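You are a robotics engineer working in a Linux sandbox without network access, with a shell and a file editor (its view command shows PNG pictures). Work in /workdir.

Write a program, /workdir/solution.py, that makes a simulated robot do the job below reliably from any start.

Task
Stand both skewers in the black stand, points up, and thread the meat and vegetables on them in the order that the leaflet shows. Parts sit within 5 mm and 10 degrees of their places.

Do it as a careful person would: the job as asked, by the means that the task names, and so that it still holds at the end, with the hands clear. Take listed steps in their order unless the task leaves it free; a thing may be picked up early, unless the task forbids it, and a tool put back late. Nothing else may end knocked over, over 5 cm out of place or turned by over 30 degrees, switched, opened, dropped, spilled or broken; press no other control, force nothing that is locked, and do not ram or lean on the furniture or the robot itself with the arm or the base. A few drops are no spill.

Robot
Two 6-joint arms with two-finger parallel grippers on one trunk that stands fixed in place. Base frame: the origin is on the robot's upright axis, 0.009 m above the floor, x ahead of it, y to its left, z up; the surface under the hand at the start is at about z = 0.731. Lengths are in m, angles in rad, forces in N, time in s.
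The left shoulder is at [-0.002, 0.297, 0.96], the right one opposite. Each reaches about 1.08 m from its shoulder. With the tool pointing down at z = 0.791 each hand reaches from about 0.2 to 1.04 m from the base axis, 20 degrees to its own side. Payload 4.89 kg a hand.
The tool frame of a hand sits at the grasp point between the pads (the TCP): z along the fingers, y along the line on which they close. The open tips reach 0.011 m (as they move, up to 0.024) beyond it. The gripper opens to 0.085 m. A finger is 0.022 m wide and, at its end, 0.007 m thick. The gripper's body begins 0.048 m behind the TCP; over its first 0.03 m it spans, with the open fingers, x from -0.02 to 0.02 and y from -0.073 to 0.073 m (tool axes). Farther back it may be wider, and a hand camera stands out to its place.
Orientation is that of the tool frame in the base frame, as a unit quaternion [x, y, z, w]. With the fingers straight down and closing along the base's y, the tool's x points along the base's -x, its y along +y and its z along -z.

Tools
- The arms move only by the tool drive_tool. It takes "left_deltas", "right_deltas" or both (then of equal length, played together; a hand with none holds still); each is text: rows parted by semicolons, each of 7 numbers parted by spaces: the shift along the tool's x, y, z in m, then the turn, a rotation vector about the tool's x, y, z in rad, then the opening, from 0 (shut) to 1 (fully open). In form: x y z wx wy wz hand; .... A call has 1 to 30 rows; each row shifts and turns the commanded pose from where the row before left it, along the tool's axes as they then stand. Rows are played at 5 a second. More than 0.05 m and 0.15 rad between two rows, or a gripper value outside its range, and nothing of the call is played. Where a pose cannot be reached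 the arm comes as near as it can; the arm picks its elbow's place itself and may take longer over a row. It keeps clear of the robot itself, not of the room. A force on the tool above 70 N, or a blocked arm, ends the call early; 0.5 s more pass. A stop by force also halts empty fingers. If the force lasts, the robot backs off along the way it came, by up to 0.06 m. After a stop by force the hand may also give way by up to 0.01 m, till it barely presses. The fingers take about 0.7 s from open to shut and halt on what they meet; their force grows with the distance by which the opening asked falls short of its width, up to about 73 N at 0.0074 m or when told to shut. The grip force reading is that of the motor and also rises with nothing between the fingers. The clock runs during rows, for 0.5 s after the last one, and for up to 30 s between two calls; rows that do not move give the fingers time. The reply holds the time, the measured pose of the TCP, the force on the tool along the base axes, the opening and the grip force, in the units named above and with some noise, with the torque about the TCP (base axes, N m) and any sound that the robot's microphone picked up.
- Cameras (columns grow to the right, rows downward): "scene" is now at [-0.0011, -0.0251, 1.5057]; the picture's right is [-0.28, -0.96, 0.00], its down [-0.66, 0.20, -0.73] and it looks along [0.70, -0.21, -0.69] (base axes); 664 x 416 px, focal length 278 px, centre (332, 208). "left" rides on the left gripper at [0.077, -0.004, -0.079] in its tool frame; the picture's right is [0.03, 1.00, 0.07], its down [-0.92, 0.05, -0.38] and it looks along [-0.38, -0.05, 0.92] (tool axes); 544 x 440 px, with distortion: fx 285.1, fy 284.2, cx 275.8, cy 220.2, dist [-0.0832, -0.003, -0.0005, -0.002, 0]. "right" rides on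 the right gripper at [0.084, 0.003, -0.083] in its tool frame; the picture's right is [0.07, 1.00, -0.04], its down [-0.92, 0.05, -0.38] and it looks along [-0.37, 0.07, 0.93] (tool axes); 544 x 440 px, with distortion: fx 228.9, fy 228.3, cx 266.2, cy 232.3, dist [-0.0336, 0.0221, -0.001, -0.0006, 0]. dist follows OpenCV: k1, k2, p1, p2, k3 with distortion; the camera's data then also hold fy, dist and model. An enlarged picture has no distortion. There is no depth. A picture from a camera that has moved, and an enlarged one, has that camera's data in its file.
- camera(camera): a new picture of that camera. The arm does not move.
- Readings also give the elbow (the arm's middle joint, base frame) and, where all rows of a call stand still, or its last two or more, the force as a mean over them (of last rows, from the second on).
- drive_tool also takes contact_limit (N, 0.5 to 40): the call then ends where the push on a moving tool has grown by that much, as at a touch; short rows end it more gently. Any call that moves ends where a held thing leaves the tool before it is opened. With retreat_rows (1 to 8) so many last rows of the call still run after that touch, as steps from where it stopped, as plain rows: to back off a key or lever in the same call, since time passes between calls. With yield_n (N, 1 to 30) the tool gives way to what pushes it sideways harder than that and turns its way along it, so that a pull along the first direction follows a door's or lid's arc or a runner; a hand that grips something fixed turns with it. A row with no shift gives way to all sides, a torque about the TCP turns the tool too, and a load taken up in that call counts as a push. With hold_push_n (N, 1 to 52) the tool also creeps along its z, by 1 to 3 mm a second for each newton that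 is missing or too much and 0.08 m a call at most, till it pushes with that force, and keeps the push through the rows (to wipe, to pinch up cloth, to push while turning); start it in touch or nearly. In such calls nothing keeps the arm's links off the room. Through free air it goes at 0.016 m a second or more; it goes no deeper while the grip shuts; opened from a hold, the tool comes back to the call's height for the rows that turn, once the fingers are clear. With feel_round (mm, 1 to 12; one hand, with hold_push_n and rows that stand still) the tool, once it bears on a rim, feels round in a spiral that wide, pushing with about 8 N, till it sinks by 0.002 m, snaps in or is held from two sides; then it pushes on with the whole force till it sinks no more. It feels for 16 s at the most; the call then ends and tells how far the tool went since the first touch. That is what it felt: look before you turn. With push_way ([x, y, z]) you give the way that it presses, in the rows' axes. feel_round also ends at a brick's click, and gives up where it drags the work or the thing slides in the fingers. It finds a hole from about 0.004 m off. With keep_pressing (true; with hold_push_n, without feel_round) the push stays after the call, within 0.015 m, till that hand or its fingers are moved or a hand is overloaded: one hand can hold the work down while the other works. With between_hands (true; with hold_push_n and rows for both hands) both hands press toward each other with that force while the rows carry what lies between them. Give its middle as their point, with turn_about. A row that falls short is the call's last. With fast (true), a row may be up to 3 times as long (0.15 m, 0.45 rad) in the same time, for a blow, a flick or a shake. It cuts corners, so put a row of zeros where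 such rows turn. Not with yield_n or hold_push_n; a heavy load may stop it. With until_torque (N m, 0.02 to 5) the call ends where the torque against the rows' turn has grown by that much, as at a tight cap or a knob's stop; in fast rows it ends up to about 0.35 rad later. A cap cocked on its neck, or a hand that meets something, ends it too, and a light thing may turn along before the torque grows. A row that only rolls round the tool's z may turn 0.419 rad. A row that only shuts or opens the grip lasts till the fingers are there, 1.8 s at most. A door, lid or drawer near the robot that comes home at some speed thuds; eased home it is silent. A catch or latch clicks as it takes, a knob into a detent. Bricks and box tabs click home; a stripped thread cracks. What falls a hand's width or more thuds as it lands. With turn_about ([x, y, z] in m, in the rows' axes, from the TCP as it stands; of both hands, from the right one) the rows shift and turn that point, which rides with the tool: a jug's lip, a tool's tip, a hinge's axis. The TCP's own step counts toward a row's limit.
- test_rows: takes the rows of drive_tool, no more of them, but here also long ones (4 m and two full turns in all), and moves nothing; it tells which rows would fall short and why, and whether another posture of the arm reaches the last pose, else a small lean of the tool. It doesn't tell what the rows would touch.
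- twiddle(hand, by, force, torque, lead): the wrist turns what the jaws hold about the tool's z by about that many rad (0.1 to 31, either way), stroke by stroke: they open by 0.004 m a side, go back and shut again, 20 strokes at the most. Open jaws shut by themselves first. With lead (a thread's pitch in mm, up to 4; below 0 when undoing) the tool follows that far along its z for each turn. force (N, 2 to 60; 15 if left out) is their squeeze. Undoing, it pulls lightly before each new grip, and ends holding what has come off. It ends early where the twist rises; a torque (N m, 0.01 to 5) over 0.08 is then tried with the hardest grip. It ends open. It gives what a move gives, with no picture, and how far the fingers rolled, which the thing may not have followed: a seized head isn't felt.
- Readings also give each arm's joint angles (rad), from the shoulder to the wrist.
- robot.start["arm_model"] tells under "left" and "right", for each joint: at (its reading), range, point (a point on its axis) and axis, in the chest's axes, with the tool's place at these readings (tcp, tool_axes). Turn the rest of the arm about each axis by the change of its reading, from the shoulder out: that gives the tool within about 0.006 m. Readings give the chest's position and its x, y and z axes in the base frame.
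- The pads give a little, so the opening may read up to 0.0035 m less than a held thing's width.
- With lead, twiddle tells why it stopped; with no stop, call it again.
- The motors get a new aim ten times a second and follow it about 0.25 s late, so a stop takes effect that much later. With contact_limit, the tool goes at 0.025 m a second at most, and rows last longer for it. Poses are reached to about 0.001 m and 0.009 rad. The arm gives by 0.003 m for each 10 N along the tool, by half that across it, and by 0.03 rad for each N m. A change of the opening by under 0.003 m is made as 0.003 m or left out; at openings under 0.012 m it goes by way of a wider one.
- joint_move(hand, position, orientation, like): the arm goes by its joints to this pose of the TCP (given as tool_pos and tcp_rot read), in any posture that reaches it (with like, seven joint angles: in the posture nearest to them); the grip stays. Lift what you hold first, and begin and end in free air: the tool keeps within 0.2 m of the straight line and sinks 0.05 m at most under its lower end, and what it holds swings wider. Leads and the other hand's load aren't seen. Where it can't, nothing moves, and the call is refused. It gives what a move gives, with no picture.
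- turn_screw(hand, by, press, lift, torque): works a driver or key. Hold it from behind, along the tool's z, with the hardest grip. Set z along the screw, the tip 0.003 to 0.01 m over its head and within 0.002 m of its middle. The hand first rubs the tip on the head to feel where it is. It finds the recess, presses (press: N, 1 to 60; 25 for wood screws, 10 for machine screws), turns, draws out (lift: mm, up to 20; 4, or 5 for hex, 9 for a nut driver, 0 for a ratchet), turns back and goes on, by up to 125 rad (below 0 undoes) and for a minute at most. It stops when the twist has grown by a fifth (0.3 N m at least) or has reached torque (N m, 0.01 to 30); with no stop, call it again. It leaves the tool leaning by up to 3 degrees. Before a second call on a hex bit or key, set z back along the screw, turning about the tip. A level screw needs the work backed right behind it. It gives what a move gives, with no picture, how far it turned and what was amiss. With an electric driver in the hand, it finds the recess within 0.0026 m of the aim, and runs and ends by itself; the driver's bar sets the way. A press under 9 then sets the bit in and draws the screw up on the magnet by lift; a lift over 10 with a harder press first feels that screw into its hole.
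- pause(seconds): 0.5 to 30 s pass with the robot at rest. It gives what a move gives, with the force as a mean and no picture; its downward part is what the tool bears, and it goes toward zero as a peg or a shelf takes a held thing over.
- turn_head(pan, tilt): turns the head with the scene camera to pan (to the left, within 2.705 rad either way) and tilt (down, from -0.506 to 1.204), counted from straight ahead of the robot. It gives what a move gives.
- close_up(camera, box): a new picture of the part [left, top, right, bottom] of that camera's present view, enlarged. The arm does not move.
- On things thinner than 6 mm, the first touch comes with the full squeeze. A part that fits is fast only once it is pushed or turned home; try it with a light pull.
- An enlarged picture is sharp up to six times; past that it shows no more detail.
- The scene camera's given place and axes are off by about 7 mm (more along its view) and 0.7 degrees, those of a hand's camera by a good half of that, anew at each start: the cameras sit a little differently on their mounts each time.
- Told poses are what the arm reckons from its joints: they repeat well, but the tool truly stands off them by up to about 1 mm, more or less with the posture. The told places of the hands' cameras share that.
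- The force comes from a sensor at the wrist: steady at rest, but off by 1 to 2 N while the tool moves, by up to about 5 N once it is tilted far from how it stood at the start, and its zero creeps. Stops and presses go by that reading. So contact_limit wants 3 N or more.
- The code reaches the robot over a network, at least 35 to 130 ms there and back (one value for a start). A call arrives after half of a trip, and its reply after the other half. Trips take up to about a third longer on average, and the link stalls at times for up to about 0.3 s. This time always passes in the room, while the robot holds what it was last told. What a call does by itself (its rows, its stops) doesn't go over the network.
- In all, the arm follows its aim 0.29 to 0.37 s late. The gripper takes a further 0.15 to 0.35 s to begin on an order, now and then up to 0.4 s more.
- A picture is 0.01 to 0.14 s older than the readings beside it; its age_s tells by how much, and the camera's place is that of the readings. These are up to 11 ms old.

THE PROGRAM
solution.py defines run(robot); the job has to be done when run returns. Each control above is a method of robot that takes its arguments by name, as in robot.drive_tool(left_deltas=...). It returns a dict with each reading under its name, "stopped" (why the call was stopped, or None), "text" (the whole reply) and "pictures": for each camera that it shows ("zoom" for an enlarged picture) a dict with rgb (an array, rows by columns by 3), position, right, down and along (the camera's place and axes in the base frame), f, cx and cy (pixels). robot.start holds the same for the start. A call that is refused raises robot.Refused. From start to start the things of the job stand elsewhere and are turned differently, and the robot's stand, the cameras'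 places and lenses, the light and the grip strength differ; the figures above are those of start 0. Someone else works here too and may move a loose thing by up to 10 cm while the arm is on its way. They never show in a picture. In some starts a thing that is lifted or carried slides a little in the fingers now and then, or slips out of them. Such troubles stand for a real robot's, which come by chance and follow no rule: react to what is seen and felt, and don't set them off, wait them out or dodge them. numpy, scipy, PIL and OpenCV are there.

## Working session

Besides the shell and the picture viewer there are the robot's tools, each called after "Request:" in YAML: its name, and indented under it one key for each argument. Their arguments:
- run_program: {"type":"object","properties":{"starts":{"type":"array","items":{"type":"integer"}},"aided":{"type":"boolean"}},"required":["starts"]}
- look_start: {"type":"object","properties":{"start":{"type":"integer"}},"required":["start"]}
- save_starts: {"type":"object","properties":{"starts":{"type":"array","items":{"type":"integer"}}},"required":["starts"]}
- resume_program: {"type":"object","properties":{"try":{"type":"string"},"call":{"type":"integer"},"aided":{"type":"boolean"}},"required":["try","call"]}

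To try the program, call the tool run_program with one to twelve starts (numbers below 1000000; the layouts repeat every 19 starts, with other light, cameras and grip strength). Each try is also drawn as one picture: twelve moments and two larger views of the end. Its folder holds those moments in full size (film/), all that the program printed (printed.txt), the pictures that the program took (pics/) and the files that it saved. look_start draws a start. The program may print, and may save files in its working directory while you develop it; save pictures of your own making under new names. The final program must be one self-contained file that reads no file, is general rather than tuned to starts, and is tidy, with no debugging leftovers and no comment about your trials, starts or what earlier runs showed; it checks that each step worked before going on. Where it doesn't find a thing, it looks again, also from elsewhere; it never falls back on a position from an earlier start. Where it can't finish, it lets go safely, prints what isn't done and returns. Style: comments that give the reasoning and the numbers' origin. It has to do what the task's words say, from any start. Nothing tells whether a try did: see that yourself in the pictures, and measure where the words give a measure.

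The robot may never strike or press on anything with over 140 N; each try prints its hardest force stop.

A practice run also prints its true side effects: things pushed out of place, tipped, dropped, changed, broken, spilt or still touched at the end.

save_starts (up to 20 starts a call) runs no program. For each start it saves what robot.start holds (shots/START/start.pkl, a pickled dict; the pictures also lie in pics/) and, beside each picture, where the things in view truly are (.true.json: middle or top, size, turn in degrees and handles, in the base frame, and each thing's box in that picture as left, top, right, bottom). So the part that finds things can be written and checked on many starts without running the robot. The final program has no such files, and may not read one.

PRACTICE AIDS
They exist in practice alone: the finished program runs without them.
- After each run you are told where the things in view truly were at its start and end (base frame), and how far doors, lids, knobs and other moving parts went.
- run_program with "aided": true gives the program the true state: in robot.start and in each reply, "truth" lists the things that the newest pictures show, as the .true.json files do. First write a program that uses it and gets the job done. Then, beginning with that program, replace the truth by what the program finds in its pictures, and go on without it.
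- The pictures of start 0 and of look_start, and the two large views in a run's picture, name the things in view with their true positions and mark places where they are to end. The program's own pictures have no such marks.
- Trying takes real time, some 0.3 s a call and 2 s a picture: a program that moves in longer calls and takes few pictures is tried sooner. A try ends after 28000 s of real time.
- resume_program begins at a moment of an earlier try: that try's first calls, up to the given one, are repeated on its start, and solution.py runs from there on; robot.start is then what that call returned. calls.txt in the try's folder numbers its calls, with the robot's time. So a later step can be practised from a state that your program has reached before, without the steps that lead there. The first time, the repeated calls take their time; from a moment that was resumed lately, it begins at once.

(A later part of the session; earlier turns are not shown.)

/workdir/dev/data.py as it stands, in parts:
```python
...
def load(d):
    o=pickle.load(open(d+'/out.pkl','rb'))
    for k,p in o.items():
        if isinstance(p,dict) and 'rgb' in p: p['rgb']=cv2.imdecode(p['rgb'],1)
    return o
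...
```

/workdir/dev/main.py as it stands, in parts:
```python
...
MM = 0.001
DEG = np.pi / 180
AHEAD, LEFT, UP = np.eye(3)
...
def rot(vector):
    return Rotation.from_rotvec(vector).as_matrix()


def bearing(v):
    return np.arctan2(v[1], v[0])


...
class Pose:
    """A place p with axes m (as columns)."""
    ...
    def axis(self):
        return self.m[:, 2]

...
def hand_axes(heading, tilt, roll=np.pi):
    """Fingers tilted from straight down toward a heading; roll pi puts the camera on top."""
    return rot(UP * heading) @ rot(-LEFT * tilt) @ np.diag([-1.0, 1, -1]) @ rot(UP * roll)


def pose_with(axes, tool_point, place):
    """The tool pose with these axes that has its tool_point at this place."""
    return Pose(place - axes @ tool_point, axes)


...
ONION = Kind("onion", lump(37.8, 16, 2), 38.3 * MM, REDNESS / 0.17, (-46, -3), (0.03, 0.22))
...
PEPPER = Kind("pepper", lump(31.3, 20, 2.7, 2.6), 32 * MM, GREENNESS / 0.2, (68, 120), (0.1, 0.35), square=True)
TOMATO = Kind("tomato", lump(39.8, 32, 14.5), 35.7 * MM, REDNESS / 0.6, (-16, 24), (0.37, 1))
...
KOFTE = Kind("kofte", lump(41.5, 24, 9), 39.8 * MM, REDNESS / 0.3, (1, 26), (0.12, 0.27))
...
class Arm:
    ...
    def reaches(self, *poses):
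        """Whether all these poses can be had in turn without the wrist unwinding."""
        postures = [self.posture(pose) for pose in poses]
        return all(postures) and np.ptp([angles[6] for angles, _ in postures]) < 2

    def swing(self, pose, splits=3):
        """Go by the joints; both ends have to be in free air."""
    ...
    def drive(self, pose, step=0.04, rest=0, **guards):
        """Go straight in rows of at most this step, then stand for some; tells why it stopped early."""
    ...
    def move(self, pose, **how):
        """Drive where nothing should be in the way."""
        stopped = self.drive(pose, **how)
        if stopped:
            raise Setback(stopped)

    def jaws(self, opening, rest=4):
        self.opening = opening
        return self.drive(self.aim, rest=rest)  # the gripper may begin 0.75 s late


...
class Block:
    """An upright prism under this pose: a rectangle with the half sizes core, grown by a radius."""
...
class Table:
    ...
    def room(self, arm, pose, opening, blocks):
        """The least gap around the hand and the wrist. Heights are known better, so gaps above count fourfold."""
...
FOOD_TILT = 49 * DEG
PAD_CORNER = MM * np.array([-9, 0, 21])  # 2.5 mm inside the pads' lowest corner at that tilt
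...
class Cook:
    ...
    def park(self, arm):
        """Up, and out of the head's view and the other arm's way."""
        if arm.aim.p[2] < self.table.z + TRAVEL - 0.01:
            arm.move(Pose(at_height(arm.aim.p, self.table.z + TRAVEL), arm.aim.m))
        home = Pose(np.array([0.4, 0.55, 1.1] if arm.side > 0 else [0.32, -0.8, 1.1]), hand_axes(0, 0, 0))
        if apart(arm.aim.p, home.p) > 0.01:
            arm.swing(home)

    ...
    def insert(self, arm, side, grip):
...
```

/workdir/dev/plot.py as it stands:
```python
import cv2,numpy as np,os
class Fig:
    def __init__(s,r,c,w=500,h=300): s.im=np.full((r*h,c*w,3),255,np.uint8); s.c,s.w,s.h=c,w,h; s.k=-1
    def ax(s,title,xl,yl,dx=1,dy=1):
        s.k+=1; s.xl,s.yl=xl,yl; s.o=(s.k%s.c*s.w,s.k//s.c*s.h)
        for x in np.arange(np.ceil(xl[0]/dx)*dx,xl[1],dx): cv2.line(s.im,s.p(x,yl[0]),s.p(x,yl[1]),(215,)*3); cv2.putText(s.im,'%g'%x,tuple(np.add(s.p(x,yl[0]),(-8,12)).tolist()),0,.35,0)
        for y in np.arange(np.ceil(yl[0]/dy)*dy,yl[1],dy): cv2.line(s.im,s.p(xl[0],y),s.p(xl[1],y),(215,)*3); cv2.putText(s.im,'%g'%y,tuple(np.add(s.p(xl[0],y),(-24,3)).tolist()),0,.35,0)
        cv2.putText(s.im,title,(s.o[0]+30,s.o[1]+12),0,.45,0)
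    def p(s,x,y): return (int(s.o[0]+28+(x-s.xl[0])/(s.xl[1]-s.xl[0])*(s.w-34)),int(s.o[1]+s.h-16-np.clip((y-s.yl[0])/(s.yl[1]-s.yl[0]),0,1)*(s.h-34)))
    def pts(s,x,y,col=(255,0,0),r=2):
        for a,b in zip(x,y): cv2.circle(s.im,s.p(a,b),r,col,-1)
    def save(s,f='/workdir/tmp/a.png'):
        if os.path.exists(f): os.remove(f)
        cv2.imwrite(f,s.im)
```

```bash
cd /workdir && python - <<'E'
import pickle,glob,numpy as np
O=pickle.load(open(glob.glob('/workdir/runs/025*/o.pkl')[0],'rb'))
for n in (1,2,3):
  for pre in (85,78,70,60,52):
    print(n,pre,' '.join('%.1f:%.1f/%.0f%s>%.0f'%(o[4][0]-o[3][0],o[4][2],o[4][3],'!'*o[4][1],o[5][3])+('(%.1f)'%o[5][2] if abs(o[5][2]-45.4)>.7 else '') for o in O if o[0]==pre and o[1]==n))
E
```

```text
1 85 1.6:44.8/1>2 1.6:44.8/0>1 1.5:44.8/2>2 2.7:46.0/2!>2(44.4) 1.6:44.4/2>2(44.4) 1.6:44.4/2>2(44.4) 1.7:44.8/1>1 1.6:44.8/1>1 2.4:44.4/1>0(44.4) 1.6:44.4/1>2(44.4) 1.6:44.4/1>1(44.4) 2.2:44.4/1>1(44.4) 1.7:44.4/2>2(44.4) 1.5:44.4/1>1(44.4) 2.2:44.0/2>2(44.4) 1.6:44.4/1>1(44.4) 2.1:44.4/0>0(44.4) 1.8:44.4/0>0(44.4) 1.8:43.6/0>0(43.6) 1.9:44.4/0>0(44.4) 1.6:44.0/0>0(44.0) 1.4:44.0/0>0(44.0) 1.5:44.0/0>0(44.0) 1.7:44.0/0>0(44.0) 2.2:44.4/0>0(44.4) 2.1:44.4/0>0(44.4) 2.2:44.4/0>0(44.4) 1.5:44.4/0>0(44.4)
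1 78 1.4:44.4/3>2(44.4) 1.6:44.8/1>1 1.6:44.4/1>0(44.4) 1.5:44.8/1>1 1.5:44.4/0>0(44.4) 1.6:44.4/1>2(44.4) 1.4:44.4/1>1(44.4) 1.6:44.4/0>1(44.4) 1.6:44.4/1>1(44.4) 1.5:44.4/0>0(44.4) 1.4:44.0/2>1(44.0) 1.9:44.4/0>0(44.4) 1.6:44.4/0>0(44.4) 1.6:44.4/0>0(44.4) 2.0:44.0/0>0(44.0) 1.3:44.0/0>0(44.0) 1.4:44.0/0>0(44.0) 1.6:44.0/0>0(44.0) 1.4:44.4/0>0(44.4) 1.6:44.4/0>0(44.4) 1.6:44.4/0>0(44.4) 1.6:44.4/0>0(44.4) 1.6:44.4/0>0(44.4) 1.3:44.4/0>0(44.4)
1 70 1.9:42.0/30>3(44.4) 1.4:44.8/2>1 1.5:44.8/1>1 1.6:44.4/2>2(44.4) 1.4:44.4/1>1(44.4) 1.3:44.4/1>2(44.4) 1.5:44.4/1>1(44.4) 1.4:44.4/0>1(44.4) 1.6:44.4/1>1(44.4) 1.6:44.4/1>0 1.6:44.4/0>0(44.4) 1.3:44.0/2>1(44.0) 1.4:44.4/1>0(44.4) 1.6:44.0/0>1(44.4) 1.3:44.4/0>0(44.4) 1.6:44.4/0>0(44.4) 1.3:44.4/0>0(44.4) 1.6:44.0/0>0(44.0) 1.4:44.0/0>0(44.0) 1.4:44.0/0>0(44.0) 1.6:44.0/0>0(44.0) 1.6:44.0/0>0(44.0) 1.3:44.4/0>0(44.4) 1.4:44.4/0>0(44.4)
1 60 1.3:44.4/2>2(44.4) 1.4:44.8/2>2 1.3:44.8/1>1 1.4:44.4/2>2(44.4) 1.3:44.8/1>0 1.4:44.4/2>2(44.4) 1.4:44.4/2>2(44.4) 1.3:44.4/2>2(44.4) 1.4:44.4/1>1(44.4) 1.4:44.4/1>1(44.4) 1.4:44.4/0>0(44.4) 1.4:44.4/1>0(44.4) 1.4:44.4/0>0(44.4) 1.4:44.4/0>0(44.4) 1.4:44.4/0>0(44.4) 1.4:44.0/0>0(44.0) 1.5:44.0/0>0(44.0) 1.4:44.4/0>0(44.4) 1.3:44.4/0>0(44.4) 1.4:44.4/0>0(44.4) 1.3:44.4/0>0(44.4) 1.3:44.4/0>0(44.4)
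1 52 1.4:44.4/2>3(44.4) 1.4:44.8/1>2 1.2:44.4/3>2(44.4) 1.4:44.8/1>2 1.4:44.4/2>1(44.4) 1.4:44.4/2>2(44.4) 1.4:44.4/1>1(44.4) 1.3:44.0/2>2(44.4) 1.4:44.4/1>1(44.4) 1.3:44.4/0>1(44.4) 1.1:44.4/0>1(44.4) 1.2:44.0/1>1(44.0) 1.4:44.0/1>1(44.0) 1.4:44.4/0>0(44.4) 1.3:44.4/0>0(44.4) 1.4:44.4/0>0(44.4) 1.4:44.0/0>0(44.0) 1.3:44.0/0>0(44.0) 1.4:44.4/0>0(44.4) 1.4:44.4/0>0(44.4) 1.2:44.4/0>0(44.4)
2 85 1.8:44.8/1>2 1.8:44.4/1>1(44.4) 1.8:44.4/0>0(44.4) 1.7:44.4/0>0(44.4) 1.8:44.4/0>0(44.4) 1.7:44.0/0>0(44.0) 2.2:44.0/0>0(44.0) 1.8:44.0/0>0(44.0) 1.8:44.0/0>0(44.0) 1.9:44.4/0>0(44.4) 2.0:44.4/0>0(44.4)
2 78 1.8:44.8/1>0 1.7:44.8/1>1 1.7:44.4/0>1(44.4) 1.7:44.4/0>0(44.4) 1.7:44.4/0>0(44.4) 1.7:44.4/0>0(44.4) 1.8:44.4/0>0(44.4)
2 70 1.6:44.8/1>1 1.5:44.4/2>2(44.4) 1.7:44.4/1>1(44.4) 1.8:44.4/2>1(44.4) 1.6:44.4/1>1(44.4) 1.8:44.4/0>1(44.4) 1.6:44.0/0>1(44.0) 1.8:44.4/0>0(44.4)
2 60 1.6:44.8/1>0 1.8:44.8/0>1 1.5:44.4/1>0(44.4) 1.5:44.4/1>1(44.4) 1.5:43.6/0>0(43.6) 1.6:44.4/0>0(44.4)
2 52 1.6:44.4/3>3(44.4) 1.5:44.8/1>1 1.6:44.4/2>1(44.4) 1.6:44.0/1>2(44.0) 1.6:44.4/2>1(44.4) 1.6:44.4/1>1(44.4) 1.6:44.4/0>0(44.4) 1.5:44.4/0>0(44.4) 1.4:44.4/0>0(44.4)
3 85 2.0:44.8/1>2 1.9:44.4/1>1(44.4) 2.0:44.4/2>2(44.4) 2.2:44.4/1>1(44.4) 2.0:44.4/0>0(44.4) 2.0:44.4/1>1(44.4) 1.9:44.4/2>1(44.4) 2.0:44.4/0>0(44.4)
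3 78 1.9:44.8/1>1 2.0:44.4/2>2(44.4) 2.0:44.4/2>2(44.4) 1.8:44.8/1>1 2.0:44.8/0>1 2.0:44.4/0>0(44.4) 1.9:44.4/1>0(44.4) 2.0:44.0/0>0(44.0) 2.1:44.0/0>0(44.0)
3 70 2.1:44.4/1>2(44.4) 1.8:44.8/0>0 1.7:44.4/2>2(44.4) 1.8:44.4/0>0(44.4) 2.0:44.4/1>0(44.4) 1.8:44.4/0>0(44.4) 1.9:44.4/0>0(44.4) 1.7:44.4/0>0(44.4) 2.0:44.4/0>0(44.4)
3 60 1.7:44.4/3>2(44.4) 1.8:44.4/3>2(44.4) 2.0:44.4/2>3(44.4) 1.8:44.4/1>0(44.4) 1.8:44.8/0>1 1.8:44.4/0>0(44.4) 1.7:44.4/0>0(44.4) 2.0:44.4/0>0(44.4)
3 52 2.1:44.4/2>2(44.4) 1.5:44.4/0>1(44.4) 1.8:44.4/0>0(44.4) 1.8:44.0/0>0(44.0) 1.7:44.0/0>0(44.0) 1.8:44.4/0>0(44.4)
```

```bash
cd /workdir && cat > solution.py <<'E'
import sys,pickle; sys.path.insert(0,'/workdir/dev')
from main import *
def run(robot):
    c=Cook(robot); out=[]; rng=np.random.default_rng(1)
    for a in c.arms: c.park(a)
    T=robot.camera(camera='scene')['truth']
    t=next(t for t in T if 'onion' in t['name'] and t['tilt']==0); K=ONION
    X=np.array(t['centre']); a=c.arms[int(X[1]>-0.1)]; hd=bearing(X-a.base)-a.side*12*DEG
    def rd(r): return [r['time_s'],bool(r['stopped']),r[a.name+'_gripper_width']*1000,r[a.name+'_grip_force'],r['text']]
    def j(ws,**k): return rd(robot.drive_tool(**{a.name+'_deltas':';'.join('0 0 0 0 0 0 %.6f'%(w/85) for w in ws)},**k))
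    P=pose_with(hand_axes(hd,FOOD_TILT),PAD_CORNER,X+UP*(0.005-K.height/2))
    a.swing(P+0.3*UP); a.move(P+0.05*UP); a.drive(P,step=.004,contact_limit=4)
    procs={'from9':(9,[0],{}),'from3.1':(3.1,[0],{}),'from4':(4,[0],{}),'from4.6':(4.6,[0],{}),'from6':(6,[0],{}),'from14':(14,[0],{}),'from30':(30,[0],{}),
      'ramp':(6,[5,4,3,2,1,0],{}),'steps':(9.6,[6.4,3.2,0],{}),'fast':(9,[0],dict(fast=True)),'yield':(9,[0],dict(yield_n=10))}
    for i in range(22):
        w=35.5+rng.random()*.6
        for n,(pre,ds,k) in procs.items():
            out.append((n,w,j([w+12,w+pre] if pre<8 else [w+pre]),j([w+d for d in ds],**k),rd(robot.pause(seconds=.5))))
    pickle.dump(out,open('o.pkl','wb'))
E
```

```text
(no output)
```

Request:
run_program:
  starts: [1]
  aided: true

```text
start 1: the program ran to its end; ended at 1067 s after 734 calls; force stops 0; side effects: none; picture: runs/026_start1/film.png
truly, at the start (base frame, m): skewer stand middle [0.883, -0.041, 0.764], turned 120.0 degrees; steel skewer middle [0.684, -0.044, 0.773], turned -170.0 degrees; steel skewer middle [0.744, -0.039, 0.773], turned -170.0 degrees; red onion round middle [0.92, -0.233, 0.764], turned -29.0 degrees; lamb cube middle [0.655, 0.18, 0.76], turned -22.0 degrees; green pepper chunk middle [1.027, -0.303, 0.756], turned -73.0 degrees; lamb cube middle [0.785, 0.125, 0.76], turned 76.0 degrees; small tomato middle [0.625, -0.119, 0.762], turned -141.0 degrees; aubergine round middle [0.707, -0.299, 0.759], turned -110.0 degrees; kofte ball middle [0.6, 0.043, 0.758], turned 141.0 degrees; aubergine round middle [0.935, -0.397, 0.769], turned -13.0 degrees; kofte ball middle [0.626, 0.262, 0.758], turned -142.0 degrees; small tomato middle [0.82, -0.431, 0.772], turned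 3.0 degrees; skewer rest middle [0.712, -0.017, 0.761], turned -85.0 degrees; vegetable board middle [0.874, -0.338, 0.751], turned -89.0 degrees; meat board middle [0.826, 0.25, 0.751], turned -85.0 degrees
truly, at the end (base frame, m): skewer stand middle [0.883, -0.041, 0.764], turned 120.0 degrees; steel skewer middle [0.684, -0.044, 0.773], turned -170.0 degrees; steel skewer middle [0.744, -0.039, 0.773], turned -170.0 degrees; red onion round middle [0.931, -0.228, 0.764], turned -36.0 degrees; lamb cube middle [0.655, 0.18, 0.76], turned -22.0 degrees; green pepper chunk middle [1.027, -0.303, 0.756], turned -73.0 degrees; lamb cube middle [0.785, 0.125, 0.76], turned 76.0 degrees; small tomato middle [0.625, -0.119, 0.762], turned -141.0 degrees; aubergine round middle [0.707, -0.299, 0.759], turned -110.0 degrees; kofte ball middle [0.6, 0.043, 0.758], turned 141.0 degrees; aubergine round middle [0.935, -0.397, 0.769], turned -13.0 degrees; kofte ball middle [0.626, 0.262, 0.758], turned -142.0 degrees; small tomato middle [0.82, -0.431, 0.772], turned 3.0 degrees; vegetable board middle [0.874, -0.338, 0.751], turned -89.0 degrees; recipe chart middle [1.158, -0.205, 0.879], turned -83.0 degrees; skewer rest middle [0.712, -0.017, 0.761], turned -85.0 degrees
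```

```bash
cd /workdir && python - <<'E'
import pickle,glob,numpy as np
O=pickle.load(open(glob.glob('/workdir/runs/026*/o.pkl')[0],'rb'))
for n in dict.fromkeys(o[0] for o in O):
    R=[o for o in O if o[0]==n]; md=np.median([o[3][0]-o[2][0] for o in R])
    odd=lambda o: o[3][1] or o[3][0]-o[2][0]>md+.45 or max(o[3][3],o[4][3])>12 or max(abs(o[3][2]-37.6),abs(o[4][2]-37.6))>.7
    print(n,'%.1fs'%md,'F',np.percentile([o[4][3] for o in R],[0,50,100]).round(1),sum(map(odd,R)),'|',' '.join('%.1f:%.1f/%.0f%s>%.1f/%.0f'%(o[3][0]-o[2][0],o[3][2],o[3][3],'!'*o[3][1],o[4][2],o[4][3]) for o in R if odd(o)))
print([o for o in O if o[3][1]][0][3][4][:900])
E
```

```text
from9 1.4s F [ 0.   4.4 35.6] 10 | 1.3:37.2/14>37.6/6 2.0:36.0/33!>35.6/36 2.2:37.2/4!>37.2/4 2.2:36.8/5!>36.8/4 1.3:36.8/4>36.8/4 1.4:35.2/0>35.2/0 1.2:35.2/0>35.2/0 1.2:36.4/0>36.4/0 1.4:36.0/0>36.0/0 1.4:35.2/0>35.2/0
from3.1 1.6s F [0.  4.3 8. ] 7 | 1.6:34.8/0>36.8/3 1.6:36.8/1>36.4/0 1.6:35.2/0>35.2/0 1.6:35.2/0>35.2/0 1.6:35.2/0>35.2/0 1.6:36.0/0>36.0/0 1.6:36.0/0>36.0/0
from4 1.6s F [0.  4.6 7.3] 7 | 1.6:36.8/4>36.8/3 1.2:36.0/0>36.0/0 1.6:35.6/0>35.6/0 1.6:35.2/0>35.2/0 1.6:35.6/0>35.6/0 1.6:36.0/0>36.0/0 1.4:36.0/0>36.0/0
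from4.6 1.4s F [ 0.   4.3 11.3] 8 | 1.2:37.2/9>36.8/11 1.4:36.8/3>36.8/3 1.4:36.0/0>36.0/0 1.4:35.6/0>35.6/0 1.3:35.2/0>35.2/0 1.4:35.6/0>35.6/0 1.4:36.0/0>36.0/0 1.4:36.0/0>36.0/0
from6 1.4s F [0.  4.2 8.6] 9 | 2.0:37.6/6!>37.6/5 2.3:37.6/5>37.6/5 1.4:36.8/1>36.8/2 1.4:35.2/0>35.2/0 1.4:35.6/0>35.6/0 1.4:35.6/0>35.6/0 1.4:35.6/0>35.6/0 1.4:36.4/0>36.4/0 1.4:36.0/0>36.0/0
from14 1.4s F [0.  4.4 6.3] 8 | 2.2:42.8/2!>37.2/6 1.5:36.8/3>36.8/3 1.4:35.2/0>35.2/0 1.3:35.6/0>35.6/0 1.4:35.2/0>35.2/0 1.4:35.6/0>35.6/0 1.4:36.4/0>36.4/0 1.4:36.0/0>36.0/0
from30 1.5s F [0.  4.4 5.9] 8 | 2.3:37.6/5>37.6/6 1.5:36.8/2>36.8/1 1.4:35.2/0>35.2/0 1.3:35.6/0>35.6/0 1.6:35.2/0>35.2/0 1.5:35.6/0>35.6/0 1.5:36.4/0>36.4/0 1.3:36.0/0>36.0/0
ramp 2.6s F [0.  3.9 8.1] 9 | 3.5:35.6/36>37.6/8 2.6:37.6/6!>37.2/4 2.6:38.0/4!>37.2/4 2.7:45.2/0!>34.8/0 2.6:35.2/0>35.2/0 1.9:36.4/0>36.4/0 2.8:36.0/0>36.0/0 2.0:35.2/0>35.2/0 2.7:36.0/0>36.0/0
steps 1.6s F [ 0.   4.2 36. ] 10 | 2.5:35.6/36!>35.6/36 2.4:37.2/4!>37.2/4 1.5:36.8/3>36.8/3 1.6:36.8/2>36.8/3 1.6:35.2/0>35.2/0 1.5:35.2/0>35.2/0 1.3:36.0/0>36.0/0 1.8:36.0/0>36.0/0 1.5:36.4/0>36.4/0 1.5:36.0/0>36.0/0
fast 1.4s F [ 0.   4.4 12.2] 10 | 2.3:37.6/6!>37.6/5 2.2:36.4/0!>36.8/12 1.4:36.8/3>36.8/5 1.4:36.8/2>36.8/2 1.3:35.2/0>35.2/0 1.4:35.2/0>35.2/0 1.3:36.4/0>36.4/0 1.4:36.0/0>36.0/0 1.3:36.4/0>36.4/0 1.4:36.0/0>36.0/0
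yield 1.4s F [ 0.   4.2 14. ] 10 | 2.1:36.8/23>36.8/14 2.2:36.8/7>36.8/7 1.2:36.8/4>36.8/4 1.4:36.8/3>36.8/4 1.4:35.2/0>35.2/0 1.2:35.2/0>35.2/0 1.2:36.4/0>36.4/0 1.4:36.0/0>36.0/0 1.4:36.4/0>36.4/0 1.4:36.0/0>36.0/0
time_s: 157.0
left_tool_pos: [0.4002, 0.5501, 1.0998]
left_tcp_rot: [-0.001, 1.0, 0.0, 0.0]
left_contact_force: [0.2, -0.4, 0.6]
left_mean force: [0.21, -0.55, 0.64]
left_torque: [0.04, 0.05, 0.01]
left_gripper_width: 0.0852
left_grip_force: 0.0
left_joint angles: [-0.742, -0.368, 0.0, 1.976, 1.607, 1.571, -0.742]
left_elbow: [-0.048, 0.3111, 1.357]
right_tool_pos: [0.9108, -0.237, 0.7816]
right_tcp_rot: [0.89, 0.191, 0.406, -0.086]
right_contact_force: [-0.6, 0.0, -1.6]
right_mean force: [-0.53, 0.19, -1.63]
right_torque: [-0.04, -0.23, -0.06]
right_gripper_width: 0.0376
right_grip_force: 6.0
right_joint angles: [-0.038, 1.038, 0.0, 1.433, 3.271, 1.23, 2.826]
right_elbow: [0.426, -0.4271, 1.1761]
right joints allow a turn about the tool's z of: [0.175, -5.76]
chest position: [-0.0, -0.0001, 0.9598]
chest axes: [[1.0, 0.0, 0.0], [0.0, 1.0, 0.0], [0.0, 0.0, 1.0]]
head pan, tilt: [0.003, 0
```

```bash
cd /workdir && ls runs/026_start1/pics | head -5; ls runs/026_start1/pics | wc -l; ls runs/017_start0/pics | wc -l;  grep -n -E ' 33[0-3]' runs/017_start0/calls.txt | cut -c1-150 | head; python - <<'E'
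import pickle,glob,numpy as np
O=pickle.load(open(glob.glob('/workdir/runs/026*/o.pkl')[0],'rb'))
for i,o in enumerate(O[:185]):
    print('%s %.1f:%.1f/%.0f%s>%.1f/%.0f'%(o[0][-3:],o[1],o[3][2],o[3][3],'!'*o[3][1],o[4][2],o[4][3]),end='\n' if i%11==10 else '  ')
E
```

```text
000_left.json
000_left.png
000_right.json
000_right.png
000_scene.json
8
288
207:207 330.2 s drive_tool
208:208 331.8 s drive_tool
209:209 333.9 s drive_tool
210:210 333.9 s close_up
om9 35.8:37.2/14>37.6/6  3.1 35.8:37.2/6>37.6/7  om4 35.8:37.6/6>37.6/5  4.6 35.8:37.2/9>36.8/11  om6 35.8:37.2/8>37.2/9  m14 35.8:37.6/6>37.6/6  m30 35.8:37.6/5>37.6/6  amp 35.8:35.6/36>37.6/8  eps 35.8:37.6/5>37.6/6  ast 35.8:37.6/5>37.6/5  eld 35.8:37.6/4>37.6/5
om9 36.1:37.6/5>37.6/4  3.1 36.1:37.6/5>37.6/4  om4 36.1:37.6/4>37.6/4  4.6 36.1:37.6/4>37.6/4  om6 36.1:37.6/4>37.6/4  m14 36.1:37.6/4>37.6/4  m30 36.1:37.6/5>37.6/4  amp 36.1:37.6/6>37.6/6  eps 36.1:37.6/5>37.6/4  ast 36.1:37.6/5>37.6/4  eld 36.1:37.6/5>37.6/4
om9 35.6:37.2/7>37.2/8  3.1 35.6:37.6/7>37.6/7  om4 35.6:37.6/5>37.6/6  4.6 35.6:37.6/5>37.6/5  om6 35.6:37.2/8>37.2/8  m14 35.6:37.6/6>37.6/6  m30 35.6:37.6/4>37.6/5  amp 35.6:37.6/5>37.6/6  eps 35.6:37.6/6>37.6/5  ast 35.6:37.6/6!>37.6/5  eld 35.6:36.8/23>36.8/14
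om9 36.1:37.2/7>37.2/8  3.1 36.1:37.2/8>37.2/8  om4 36.1:37.2/8>37.2/7  4.6 36.1:37.2/7>37.2/7  om6 36.1:37.6/6!>37.6/5  m14 36.1:37.6/5>37.6/5  m30 36.1:37.6/4>37.6/5  amp 36.1:37.6/4>37.6/5  eps 36.1:37.6/5>37.6/4  ast 36.1:37.6/5>37.6/4  eld 36.1:37.6/4>37.6/5
om9 35.7:36.0/33!>35.6/36  3.1 35.7:37.2/6>37.2/6  om4 35.7:37.6/6>37.6/5  4.6 35.7:37.6/5>37.6/5  om6 35.7:37.6/5>37.6/5  m14 35.7:37.6/4>37.6/4  m30 35.7:37.6/5>37.6/5  amp 35.7:37.6/5>37.6/5  eps 35.7:35.6/36!>35.6/36  ast 35.7:36.4/0!>36.8/12  eld 35.7:37.2/5>37.6/6
om9 35.8:37.6/5>37.6/5  3.1 35.8:37.6/4>37.6/5  om4 35.8:37.6/5>37.6/5  4.6 35.8:37.6/5>37.6/5  om6 35.8:37.6/4>37.6/5  m14 35.8:37.6/5>37.6/5  m30 35.8:37.6/5>37.6/5  amp 35.8:37.6/4>37.6/5  eps 35.8:37.6/5>37.6/5  ast 35.8:37.6/4>37.6/5  eld 35.8:37.6/5>37.6/4
om9 36.0:37.6/4>37.6/4  3.1 36.0:37.6/4>37.6/4  om4 36.0:37.6/4>37.6/5  4.6 36.0:37.6/4>37.6/4  om6 36.0:37.6/5>37.6/4  m14 36.0:37.6/4>37.6/5  m30 36.0:37.6/4>37.6/5  amp 36.0:37.6/5>37.6/4  eps 36.0:37.6/5>37.6/5  ast 36.0:37.6/4>37.6/4  eld 36.0:37.6/5>37.6/4
om9 35.7:37.6/4>37.6/5  3.1 35.7:37.6/5>37.6/4  om4 35.7:37.6/5>37.6/5  4.6 35.7:37.6/5>37.6/4  om6 35.7:37.2/4>37.2/4  m14 35.7:37.2/4>37.2/4  m30 35.7:37.2/4>37.2/4  amp 35.7:37.2/4>37.2/4  eps 35.7:37.2/4>37.2/5  ast 35.7:37.2/4>37.2/4  eld 35.7:37.2/5>37.2/4
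om9 35.8:37.2/5>37.2/5  3.1 35.8:37.2/4>37.2/4  om4 35.8:37.2/4>37.2/5  4.6 35.8:37.2/4>37.2/4  om6 35.8:37.2/5>37.2/4  m14 35.8:37.2/4>37.2/4  m30 35.8:37.2/4>37.2/4  amp 35.8:37.6/6!>37.2/4  eps 35.8:37.2/4>37.2/4  ast 35.8:37.2/4>37.2/5  eld 35.8:37.2/4>37.2/5
om9 35.5:37.2/5>37.2/5  3.1 35.5:37.2/7>37.2/7  om4 35.5:37.2/5>37.2/6  4.6 35.5:37.2/5>37.2/4  om6 35.5:37.2/5>37.2/4  m14 35.5:42.8/2!>37.2/6  m30 35.5:37.2/5>37.2/5  amp 35.5:37.2/5>37.2/5  eps 35.5:37.2/5>37.2/5  ast 35.5:37.2/4>37.2/5  eld 35.5:36.8/7>36.8/7
om9 36.0:37.2/4!>37.2/4  3.1 36.0:37.2/4>37.2/4  om4 36.0:37.2/4>37.2/4  4.6 36.0:37.2/4>37.2/4  om6 36.0:37.2/4>37.2/5  m14 36.0:37.2/5>37.2/5  m30 36.0:37.2/5>37.2/5  amp 36.0:38.0/4!>37.2/4  eps 36.0:37.2/4!>37.2/4  ast 36.0:37.2/4>37.2/4  eld 36.0:37.2/4>37.2/4
om9 35.8:37.2/4>37.2/5  3.1 35.8:37.2/5>37.2/4  om4 35.8:37.2/5>37.2/5  4.6 35.8:37.2/5>37.2/4  om6 35.8:37.2/4>37.2/4  m14 35.8:37.2/4>37.2/4  m30 35.8:37.2/4>37.2/5  amp 35.8:37.2/4>37.2/4  eps 35.8:37.2/4>37.2/4  ast 35.8:37.2/5>37.2/4  eld 35.8:37.2/4>37.2/4
om9 35.7:37.2/4>37.2/4  3.1 35.7:37.2/4>37.2/4  om4 35.7:37.2/4>37.2/5  4.6 35.7:37.2/4>37.2/5  om6 35.7:37.2/4>37.2/5  m14 35.7:37.2/4>37.2/5  m30 35.7:37.2/4>37.2/4  amp 35.7:37.2/4>37.2/4  eps 35.7:37.2/5>37.2/4  ast 35.7:37.2/4>37.2/4  eld 35.7:37.2/4>37.2/5
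om9 36.0:37.2/4>37.2/5  3.1 36.0:37.2/4>37.2/5  om4 36.0:37.2/5>37.2/5  4.6 36.0:37.2/4>37.2/4  om6 36.0:37.2/4>37.2/4  m14 36.0:37.2/4>37.2/4  m30 36.0:37.2/4>37.2/5  amp 36.0:37.2/4>37.2/4  eps 36.0:37.2/4>37.2/4  ast 36.0:37.2/5>37.2/4  eld 36.0:37.2/5>37.2/4
om9 35.7:37.2/5>37.2/4  3.1 35.7:37.2/4>37.2/4  om4 35.7:37.2/5>37.2/4  4.6 35.7:37.2/5>37.2/4  om6 35.7:37.2/5>37.2/5  m14 35.7:37.2/5>37.2/5  m30 35.7:37.2/5>37.2/4  amp 35.7:45.2/0!>34.8/0  eps 35.7:36.8/3>36.8/3  ast 35.7:36.8/3>36.8/5  eld 35.7:36.8/4>36.8/4
om9 35.8:36.8/5!>36.8/4  3.1 35.8:34.8/0>36.8/3  om4 35.8:36.8/4>36.8/3  4.6 35.8:36.8/3>36.8/3  om6 35.8:36.8/1>36.8/2  m14 35.8:36.8/3>36.8/3  m30 35.8:36.8/2>36.8/1  amp 35.8:37.6/0>37.6/0  eps 35.8:36.8/2>36.8/3  ast 35.8:36.8/2>36.8/2  eld 35.8:36.8/3>36.8/4
om9 35.6:36.8/4>36.8/4  3.1 35.6:36.8/1>36.4/0  om4 35.6:36.0/0>36.0/0  4.6 35.6:36.0/0>36.0/0  om6 35.6:35.2/0>35.2/0  m14 35.6:35.2/0>35.2/0  m30 35.6:35.2/0>35.2/0  amp 35.6:37.2/0>37.2/0  eps 35.6:35.2/0>35.2/0  
```

```bash
cd /workdir && cat > solution.py <<'E'
import sys,pickle; sys.path.insert(0,'/workdir/dev')
from main import *
def run(robot):
    c=Cook(robot); out=[]
    for a in c.arms: c.park(a)
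    T=robot.camera(camera='scene')['truth']
    for t in T:
        K=next((k for k in (KOFTE,TOMATO,PEPPER) if k.name in t['name']),None)
        if not K or t['tilt']>3: continue
        X=np.array(t['centre']); a=c.arms[int(X[1]>-0.1)]
        others=[np.array(u['centre']) for u in T if u is not t and u['size'][0]<.06]
        blocks=[Block(Pose(o+.02*UP),.024) for o in others]+[Block(Pose(np.array(u['centre'])+.02*UP,rot(UP*u['yaw']*DEG)),.002,np.array(u['size'][:2])/2) for u in T if 'stand' in u['name'] or 'rest' in u['name']]
        hds=[t['yaw']*DEG+k*np.pi/2 for k in range(4)] if K.square else np.arange(0,360,10)*DEG
        Ps=[pose_with(hand_axes(hd,FOOD_TILT),PAD_CORNER,X+UP*(0.005-K.height/2)) for hd in hds]
        Ps=[P for P in Ps if a.reaches(P,P+0.3*UP) and c.table.room(a,P,.055,blocks)>.002]
        if not Ps: continue
        P=max(Ps,key=lambda P:P.axis@(X-a.base))
        def rd(r): return [r['time_s'],bool(r['stopped']),r[a.name+'_gripper_width']*1000,r[a.name+'_grip_force']]
        def j(w): a.opening=w*MM; return rd(robot.drive_tool(**{a.name+'_deltas':'0 0 0 0 0 0 %.6f'%(w/85)}))
        def where(): return min((np.array(u['centre']) for u in robot.camera(camera=a.name)['truth'] if K.name in u['name']),key=lambda p:np.linalg.norm(p-X),default=X)
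        try:
            a.swing(P+0.3*UP); a.jaws(K.girth+.012); a.move(P+0.05*UP); a.drive(P,step=.004,contact_limit=4)
            rec=[]; lifts=[]; out.append((K.name,a.name,K.girth/MM,rec,lifts)); d=1.4; lifted=False; touched=False
            while d>-3:
                w=K.girth/MM+d; o=j(K.girth/MM+9); r=j(w); p=rd(robot.pause(seconds=.5)); rec.append((w,o,r,p))
                if r[1] or r[0]-o[0]>1.95 or max(r[3],p[3])>12: break
                touched|=r[3]+p[3]>.6
                if not lifted and r[3]+p[3]>.9:
                    lifted=True; B=a.aim; x0=where(); st=a.drive(B+.012*UP,step=.004,rest=25); lifts.append((d,st,a.squeeze,(where()-x0)/MM)); a.drive(B,step=.002,contact_limit=4)
                d-=0.033 if touched else 0.2
            a.aim=a.pose; a.jaws(K.girth+.012); c.park(a)
        except Setback as e: print(e); c.park(a)
    pickle.dump(out,open('o.pkl','wb'))
E
cat > dev/gp3.py <<'E'
import pickle,glob,sys
from plot import *
f=Fig(5,4,400,200)
for d in sorted(glob.glob('/workdir/runs/%s*/o.pkl'%sys.argv[1])):
    for n,h,g,rec,lifts in pickle.load(open(d,'rb')):
        A=np.array([[w-g,r[2]-g,r[3],p[3],r[1],r[0]-o[0],p[2]-g] for w,o,r,p in rec]); F=A[:,2:4].mean(1); t=F>.3
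        print(d.split('/')[-2][4:],n,h,'touch w %.1f'%A[t,1].max(initial=-9),'last',A[-1].round(1),'prevF',F[-4:-1].round(1),[(round(a,1),b and b[-60:-40],c,e.round(0).tolist()) for a,b,c,e in lifts])
        if f.k<19: f.ax(d.split('/')[-2][9:]+' '+n,(-3,1.5),(-2,7),1,1); f.pts(A[:,0],F); f.pts(A[:,0],A[:,1],(0,160,0)); f.pts(A[-1:,0],[7],(0,0,255),4)
f.save()
E
```

```text
(no output)
```

Request:
run_program:
  starts: [106,110,113,117]
  aided: true

```text
start 106: the program ran to its end; ended at 358 s after 261 calls; force stops 0; side effects: st tomato2 broken; st tomato1 broken; picture: runs/027_start106/film.png
truly, at the start (base frame, m): skewer stand middle [0.872, -0.002, 0.762], turned -75.0 degrees; steel skewer middle [0.66, -0.064, 0.771], turned -160.0 degrees; steel skewer middle [0.718, -0.049, 0.771], turned -160.0 degrees; red onion round middle [0.693, -0.223, 0.752], turned 72.0 degrees; lamb cube middle [0.946, 0.333, 0.758], turned 93.0 degrees; green pepper chunk middle [0.738, -0.27, 0.76], turned 77.0 degrees; lamb cube middle [0.674, 0.126, 0.758], turned -137.0 degrees; small tomato middle [0.984, -0.215, 0.76], turned 22.0 degrees; aubergine round middle [0.859, -0.362, 0.767], turned 17.0 degrees; kofte ball middle [0.707, 0.308, 0.761], turned 74.0 degrees; aubergine round middle [0.704, -0.502, 0.757], turned 53.0 degrees; kofte ball middle [0.775, 0.367, 0.761], turned -47.0 degrees; small tomato middle [0.679, -0.301, 0.76], turned 39.0 degrees; skewer rest middle [0.683, -0.033, 0.759], turned -75.0 degrees; vegetable board middle [0.865, -0.34, 0.749], turned -78.0 degrees; meat board middle [0.84, 0.272, 0.749], turned -64.0 degrees
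truly, at the end (base frame, m): skewer stand middle [0.872, -0.002, 0.762], turned -75.0 degrees; steel skewer middle [0.66, -0.064, 0.771], turned -160.0 degrees; steel skewer middle [0.718, -0.049, 0.771], turned -160.0 degrees; red onion round middle [0.693, -0.223, 0.752], turned 72.0 degrees; lamb cube middle [0.946, 0.333, 0.758], turned 93.0 degrees; green pepper chunk middle [0.738, -0.27, 0.76], turned 77.0 degrees; lamb cube middle [0.674, 0.126, 0.758], turned -137.0 degrees; small tomato middle [0.986, -0.214, 0.76], turned 20.0 degrees; aubergine round middle [0.859, -0.362, 0.767], turned 17.0 degrees; kofte ball middle [0.707, 0.308, 0.761], turned 74.0 degrees; aubergine round middle [0.704, -0.502, 0.757], turned 53.0 degrees; kofte ball middle [0.775, 0.367, 0.761], turned -47.0 degrees; small tomato middle [0.679, -0.3, 0.76], turned 39.0 degrees

start 110: the program ran to its end; ended at 1191 s after 896 calls; force stops 0; side effects: st pepper1 broken; st tomato2 broken; st kofte2 broken; st tomato1 broken; picture: runs/027_start110/film.png
truly, at the start (base frame, m): skewer stand middle [0.879, -0.196, 0.755], turned -93.0 degrees; steel skewer middle [0.628, -0.305, 0.764], turned 165.0 degrees; steel skewer middle [0.693, -0.308, 0.764], turned -179.0 degrees; red onion round middle [0.804, 0.167, 0.755], turned 160.0 degrees; lamb cube middle [0.616, 0.01, 0.751], turned -170.0 degrees; green pepper chunk middle [0.66, -0.451, 0.747], turned 90.0 degrees; lamb cube middle [0.683, 0.02, 0.751], turned 77.0 degrees; small tomato middle [0.642, -0.562, 0.753], turned -65.0 degrees; aubergine round middle [0.883, -0.636, 0.76], turned -134.0 degrees; kofte ball middle [0.997, 0.041, 0.749], turned -80.0 degrees; aubergine round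 middle [0.908, -0.568, 0.76], turned 39.0 degrees; kofte ball middle [0.807, -0.464, 0.759], turned -177.0 degrees; small tomato middle [0.963, -0.364, 0.753], turned -5.0 degrees; skewer rest middle [0.665, -0.281, 0.752], turned -95.0 degrees; vegetable board middle [0.854, -0.556, 0.742], turned -105.0 degrees; meat board middle [0.875, 0.088, 0.742], turned -91.0 degrees
truly, at the end (base frame, m): skewer stand middle [0.879, -0.196, 0.755], turned -93.0 degrees; steel skewer middle [0.628, -0.305, 0.764], turned 165.0 degrees; steel skewer middle [0.693, -0.308, 0.764], turned -179.0 degrees; red onion round middle [0.804, 0.167, 0.755], turned 160.0 degrees; lamb cube middle [0.616, 0.01, 0.751], turned -170.0 degrees; green pepper chunk middle [0.66, -0.451, 0.747], turned 90.0 degrees; lamb cube middle [0.683, 0.02, 0.751], turned 77.0 degrees; small tomato middle [0.645, -0.563, 0.753], turned -61.0 degrees; aubergine round middle [0.883, -0.636, 0.76], turned -134.0 degrees; kofte ball middle [0.997, 0.041, 0.749], turned -80.0 degrees; aubergine round middle [0.908, -0.568, 0.76], turned 39.0 degrees; kofte ball middle [0.81, -0.464, 0.759], turned -176.0 degrees; small tomato middle [0.964, -0.364, 0.753], turned -5.0 degrees

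start 113: the program ran to its end; ended at 778 s after 574 calls; force stops 0; side effects: st kofte2 broken; st kofte1 broken; st tomato1 broken; picture: runs/027_start113/film.png
truly, at the start (base frame, m): skewer stand middle [0.876, -0.257, 0.753], turned -85.0 degrees; steel skewer middle [0.704, -0.252, 0.762], turned 180.0 degrees; steel skewer middle [0.764, -0.257, 0.762], turned 180.0 degrees; red onion round middle [0.946, -0.704, 0.743], turned 77.0 degrees; lamb cube middle [0.67, -0.015, 0.749], turned 124.0 degrees; green pepper chunk middle [0.992, -0.368, 0.745], turned -9.0 degrees; lamb cube middle [0.772, 0.123, 0.749], turned 170.0 degrees; small tomato middle [0.714, -0.761, 0.751], turned -43.0 degrees; aubergine round middle [0.812, -0.432, 0.758], turned 46.0 degrees; kofte ball middle [0.811, -0.019, 0.757], turned 169.0 degrees; aubergine round middle [0.893, -0.819, 0.748], turned -29.0 degrees; kofte ball middle [0.706, -0.085, 0.747], turned -27.0 degrees; small tomato middle [0.841, -0.501, 0.761], turned 65.0 degrees; vegetable board middle [0.794, -0.555, 0.74], turned -73.0 degrees; skewer rest middle [0.736, -0.23, 0.75], turned -96.0 degrees
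truly, at the end (base frame, m): skewer stand middle [0.876, -0.257, 0.753], turned -85.0 degrees; steel skewer middle [0.704, -0.252, 0.762], turned 180.0 degrees; steel skewer middle [0.764, -0.257, 0.762], turned 180.0 degrees; red onion round middle [0.946, -0.704, 0.743], turned 77.0 degrees; lamb cube middle [0.67, -0.015, 0.749], turned 124.0 degrees; green pepper chunk middle [0.992, -0.368, 0.745], turned -9.0 degrees; lamb cube middle [0.772, 0.123, 0.749], turned 170.0 degrees; small tomato middle [0.715, -0.761, 0.751], turned -41.0 degrees; aubergine round middle [0.812, -0.432, 0.758], turned 46.0 degrees; kofte ball middle [0.812, -0.02, 0.757], turned 168.0 degrees; aubergine round middle [0.893, -0.819, 0.748], turned -29.0 degrees; kofte ball middle [0.707, -0.086, 0.747], turned -28.0 degrees; small tomato middle [0.842, -0.501, 0.761], turned 66.0 degrees

start 117: the program ran to its end; ended at 899 s after 676 calls; force stops 0; side effects: none; picture: runs/027_start117/film.png
truly, at the start (base frame, m): skewer stand middle [0.846, -0.235, 0.752], turned -91.0 degrees; steel skewer middle [0.615, -0.226, 0.761], turned 176.0 degrees; steel skewer middle [0.68, -0.218, 0.761], turned -171.0 degrees; red onion round middle [0.754, -0.715, 0.742], turned -170.0 degrees; lamb cube middle [0.708, 0.039, 0.758], turned 9.0 degrees; green pepper chunk middle [0.597, -0.38, 0.744], turned -124.0 degrees; lamb cube middle [0.796, -0.488, 0.758], turned -58.0 degrees; small tomato middle [0.674, -0.488, 0.75], turned -59.0 degrees; aubergine round middle [0.899, -0.535, 0.757], turned 100.0 degrees; kofte ball middle [0.904, -0.051, 0.746], turned -50.0 degrees; aubergine round middle [0.82, -0.402, 0.757], turned 178.0 degrees; kofte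 ball middle [0.985, 0.135, 0.746], turned 6.0 degrees; small tomato middle [0.695, -0.015, 0.76], turned 25.0 degrees; meat board middle [0.729, 0.033, 0.739], turned -79.0 degrees; skewer rest middle [0.648, -0.195, 0.749], turned -86.0 degrees
truly, at the end (base frame, m): skewer stand middle [0.846, -0.235, 0.752], turned -91.0 degrees; steel skewer middle [0.615, -0.226, 0.761], turned 176.0 degrees; steel skewer middle [0.68, -0.218, 0.761], turned -171.0 degrees; red onion round middle [0.754, -0.715, 0.742], turned -170.0 degrees; lamb cube middle [0.708, 0.039, 0.758], turned 9.0 degrees; green pepper chunk middle [0.598, -0.38, 0.744], turned -124.0 degrees; lamb cube middle [0.796, -0.488, 0.758], turned -58.0 degrees; small tomato middle [0.675, -0.488, 0.75], turned -59.0 degrees; aubergine round middle [0.899, -0.535, 0.757], turned 100.0 degrees; kofte ball middle [0.905, -0.051, 0.746], turned -51.0 degrees; aubergine round middle [0.82, -0.402, 0.757], turned 178.0 degrees; kofte ball middle [0.986, 0.136, 0.746], turned 6.0 degrees; small tomato middle [0.695, -0.015, 0.76], turned 24.0 degrees
```

```bash
cd /workdir/dev && python gp3.py 027
```

```text
start106 tomato right touch w 0.7 last [-0.8 -0.9  0.1  0.1  1.   1.7 -0.9] prevF [0.4 2.8 0.8] [(0.8, None, 0.5, [0.0, 0.0, 11.0])]
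start106 tomato right touch w 1.2 last [-0.1  0.2  0.   0.   1.   1.9  0.2] prevF [1.2 1.  1. ] [(0.6, None, 0.8, [0.0, 0.0, 12.0])]
start110 pepper right touch w -0.4 last [-2.  -2.   0.1  0.   1.   1.8 -2. ] prevF [1.8 3.3 9.6] [(-0.8, None, 0.6, [0.0, 0.0, 12.0])]
start110 tomato right touch w 1.5 last [-1.2 -0.9  0.2  0.   1.   1.9 -0.9] prevF [7.6 7.7 7.1] [(0.4, None, 0.3, [0.0, 0.0, 11.0])]
start110 kofte left touch w 0.2 last [-1.5 -1.4  0.1  0.   1.   1.9 -1.4] prevF [3.2 2.2 4.8] [(-0.2, None, 1.6, [-1.0, 0.0, 12.0])]
start110 kofte right touch w -0.2 last [-1.9 -1.4  0.1  0.1  1.   2.  -1.4] prevF [11.  10.4 10.6] [(-0.6, None, 1.3, [1.0, -1.0, 12.0])]
start110 tomato right touch w 0.7 last [-0.9 -0.5  0.7  0.4  1.   2.  -0.5] prevF [2.8 8.6 2.9] [(0.2, None, 1.5, [0.0, 0.0, 11.0])]
start113 tomato right touch w 1.0 last [-0.5 -1.7 31.8  0.   0.   1.1 -0.2] prevF [3.2 2.  3.2] [(0.8, None, 0.5, [0.0, 0.0, 12.0])]
start113 kofte left touch w 0.6 last [-0.8 -0.2  0.1  0.   1.   1.9 -0.2] prevF [3.2 1.6 3.4] [(0.3, None, 0.8, [1.0, 0.0, 12.0])]
start113 kofte left touch w 0.2 last [-1.3  2.6  0.1  0.1  1.   2.1 -1.4] prevF [3.2 7.4 6.8] [(0.0, None, 0.8, [0.0, 0.0, 12.0])]
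start113 tomato right touch w 0.7 last [-0.6 -2.8 37.1  0.1  0.   1.3 -0.9] prevF [3. 2. 3.] [(0.4, None, 1.7, [0.0, 0.0, 13.0])]
start117 pepper right touch w -0.3 last [-2.  -0.8  2.1  0.3  1.   2.7  7.6] prevF [2.6 1.8 2.4] [(-0.4, None, 0.7, [0.0, 0.0, 12.0])]
start117 tomato right touch w 0.6 last [-0.7  0.6  2.   2.2  1.   2.1  0.6] prevF [2.4 2.2 2.4] [(0.2, None, 0.4, [0.0, 0.0, 12.0])]
start117 kofte left touch w -0.6 last [-2.  -1.7  0.1  7.7  0.   2.  -1.1] prevF [2.3 2.3 2.1] [(-1.0, None, 1.0, [0.0, -1.0, 12.0])]
start117 kofte left touch w 6.6 last [-0.3  6.6  0.1  7.3  0.   2.2  0.7] prevF [2.3 2.4 2.2] [(0.6, None, 1.3, [0.0, 0.0, 12.0])]
start117 tomato left touch w 9.2 last [-0.7  9.2  0.  12.4  1.   2.1 -0.1] prevF [2.2 2.4 2.3] [(0.4, None, 1.3, [0.0, 1.0, 12.0])]
```

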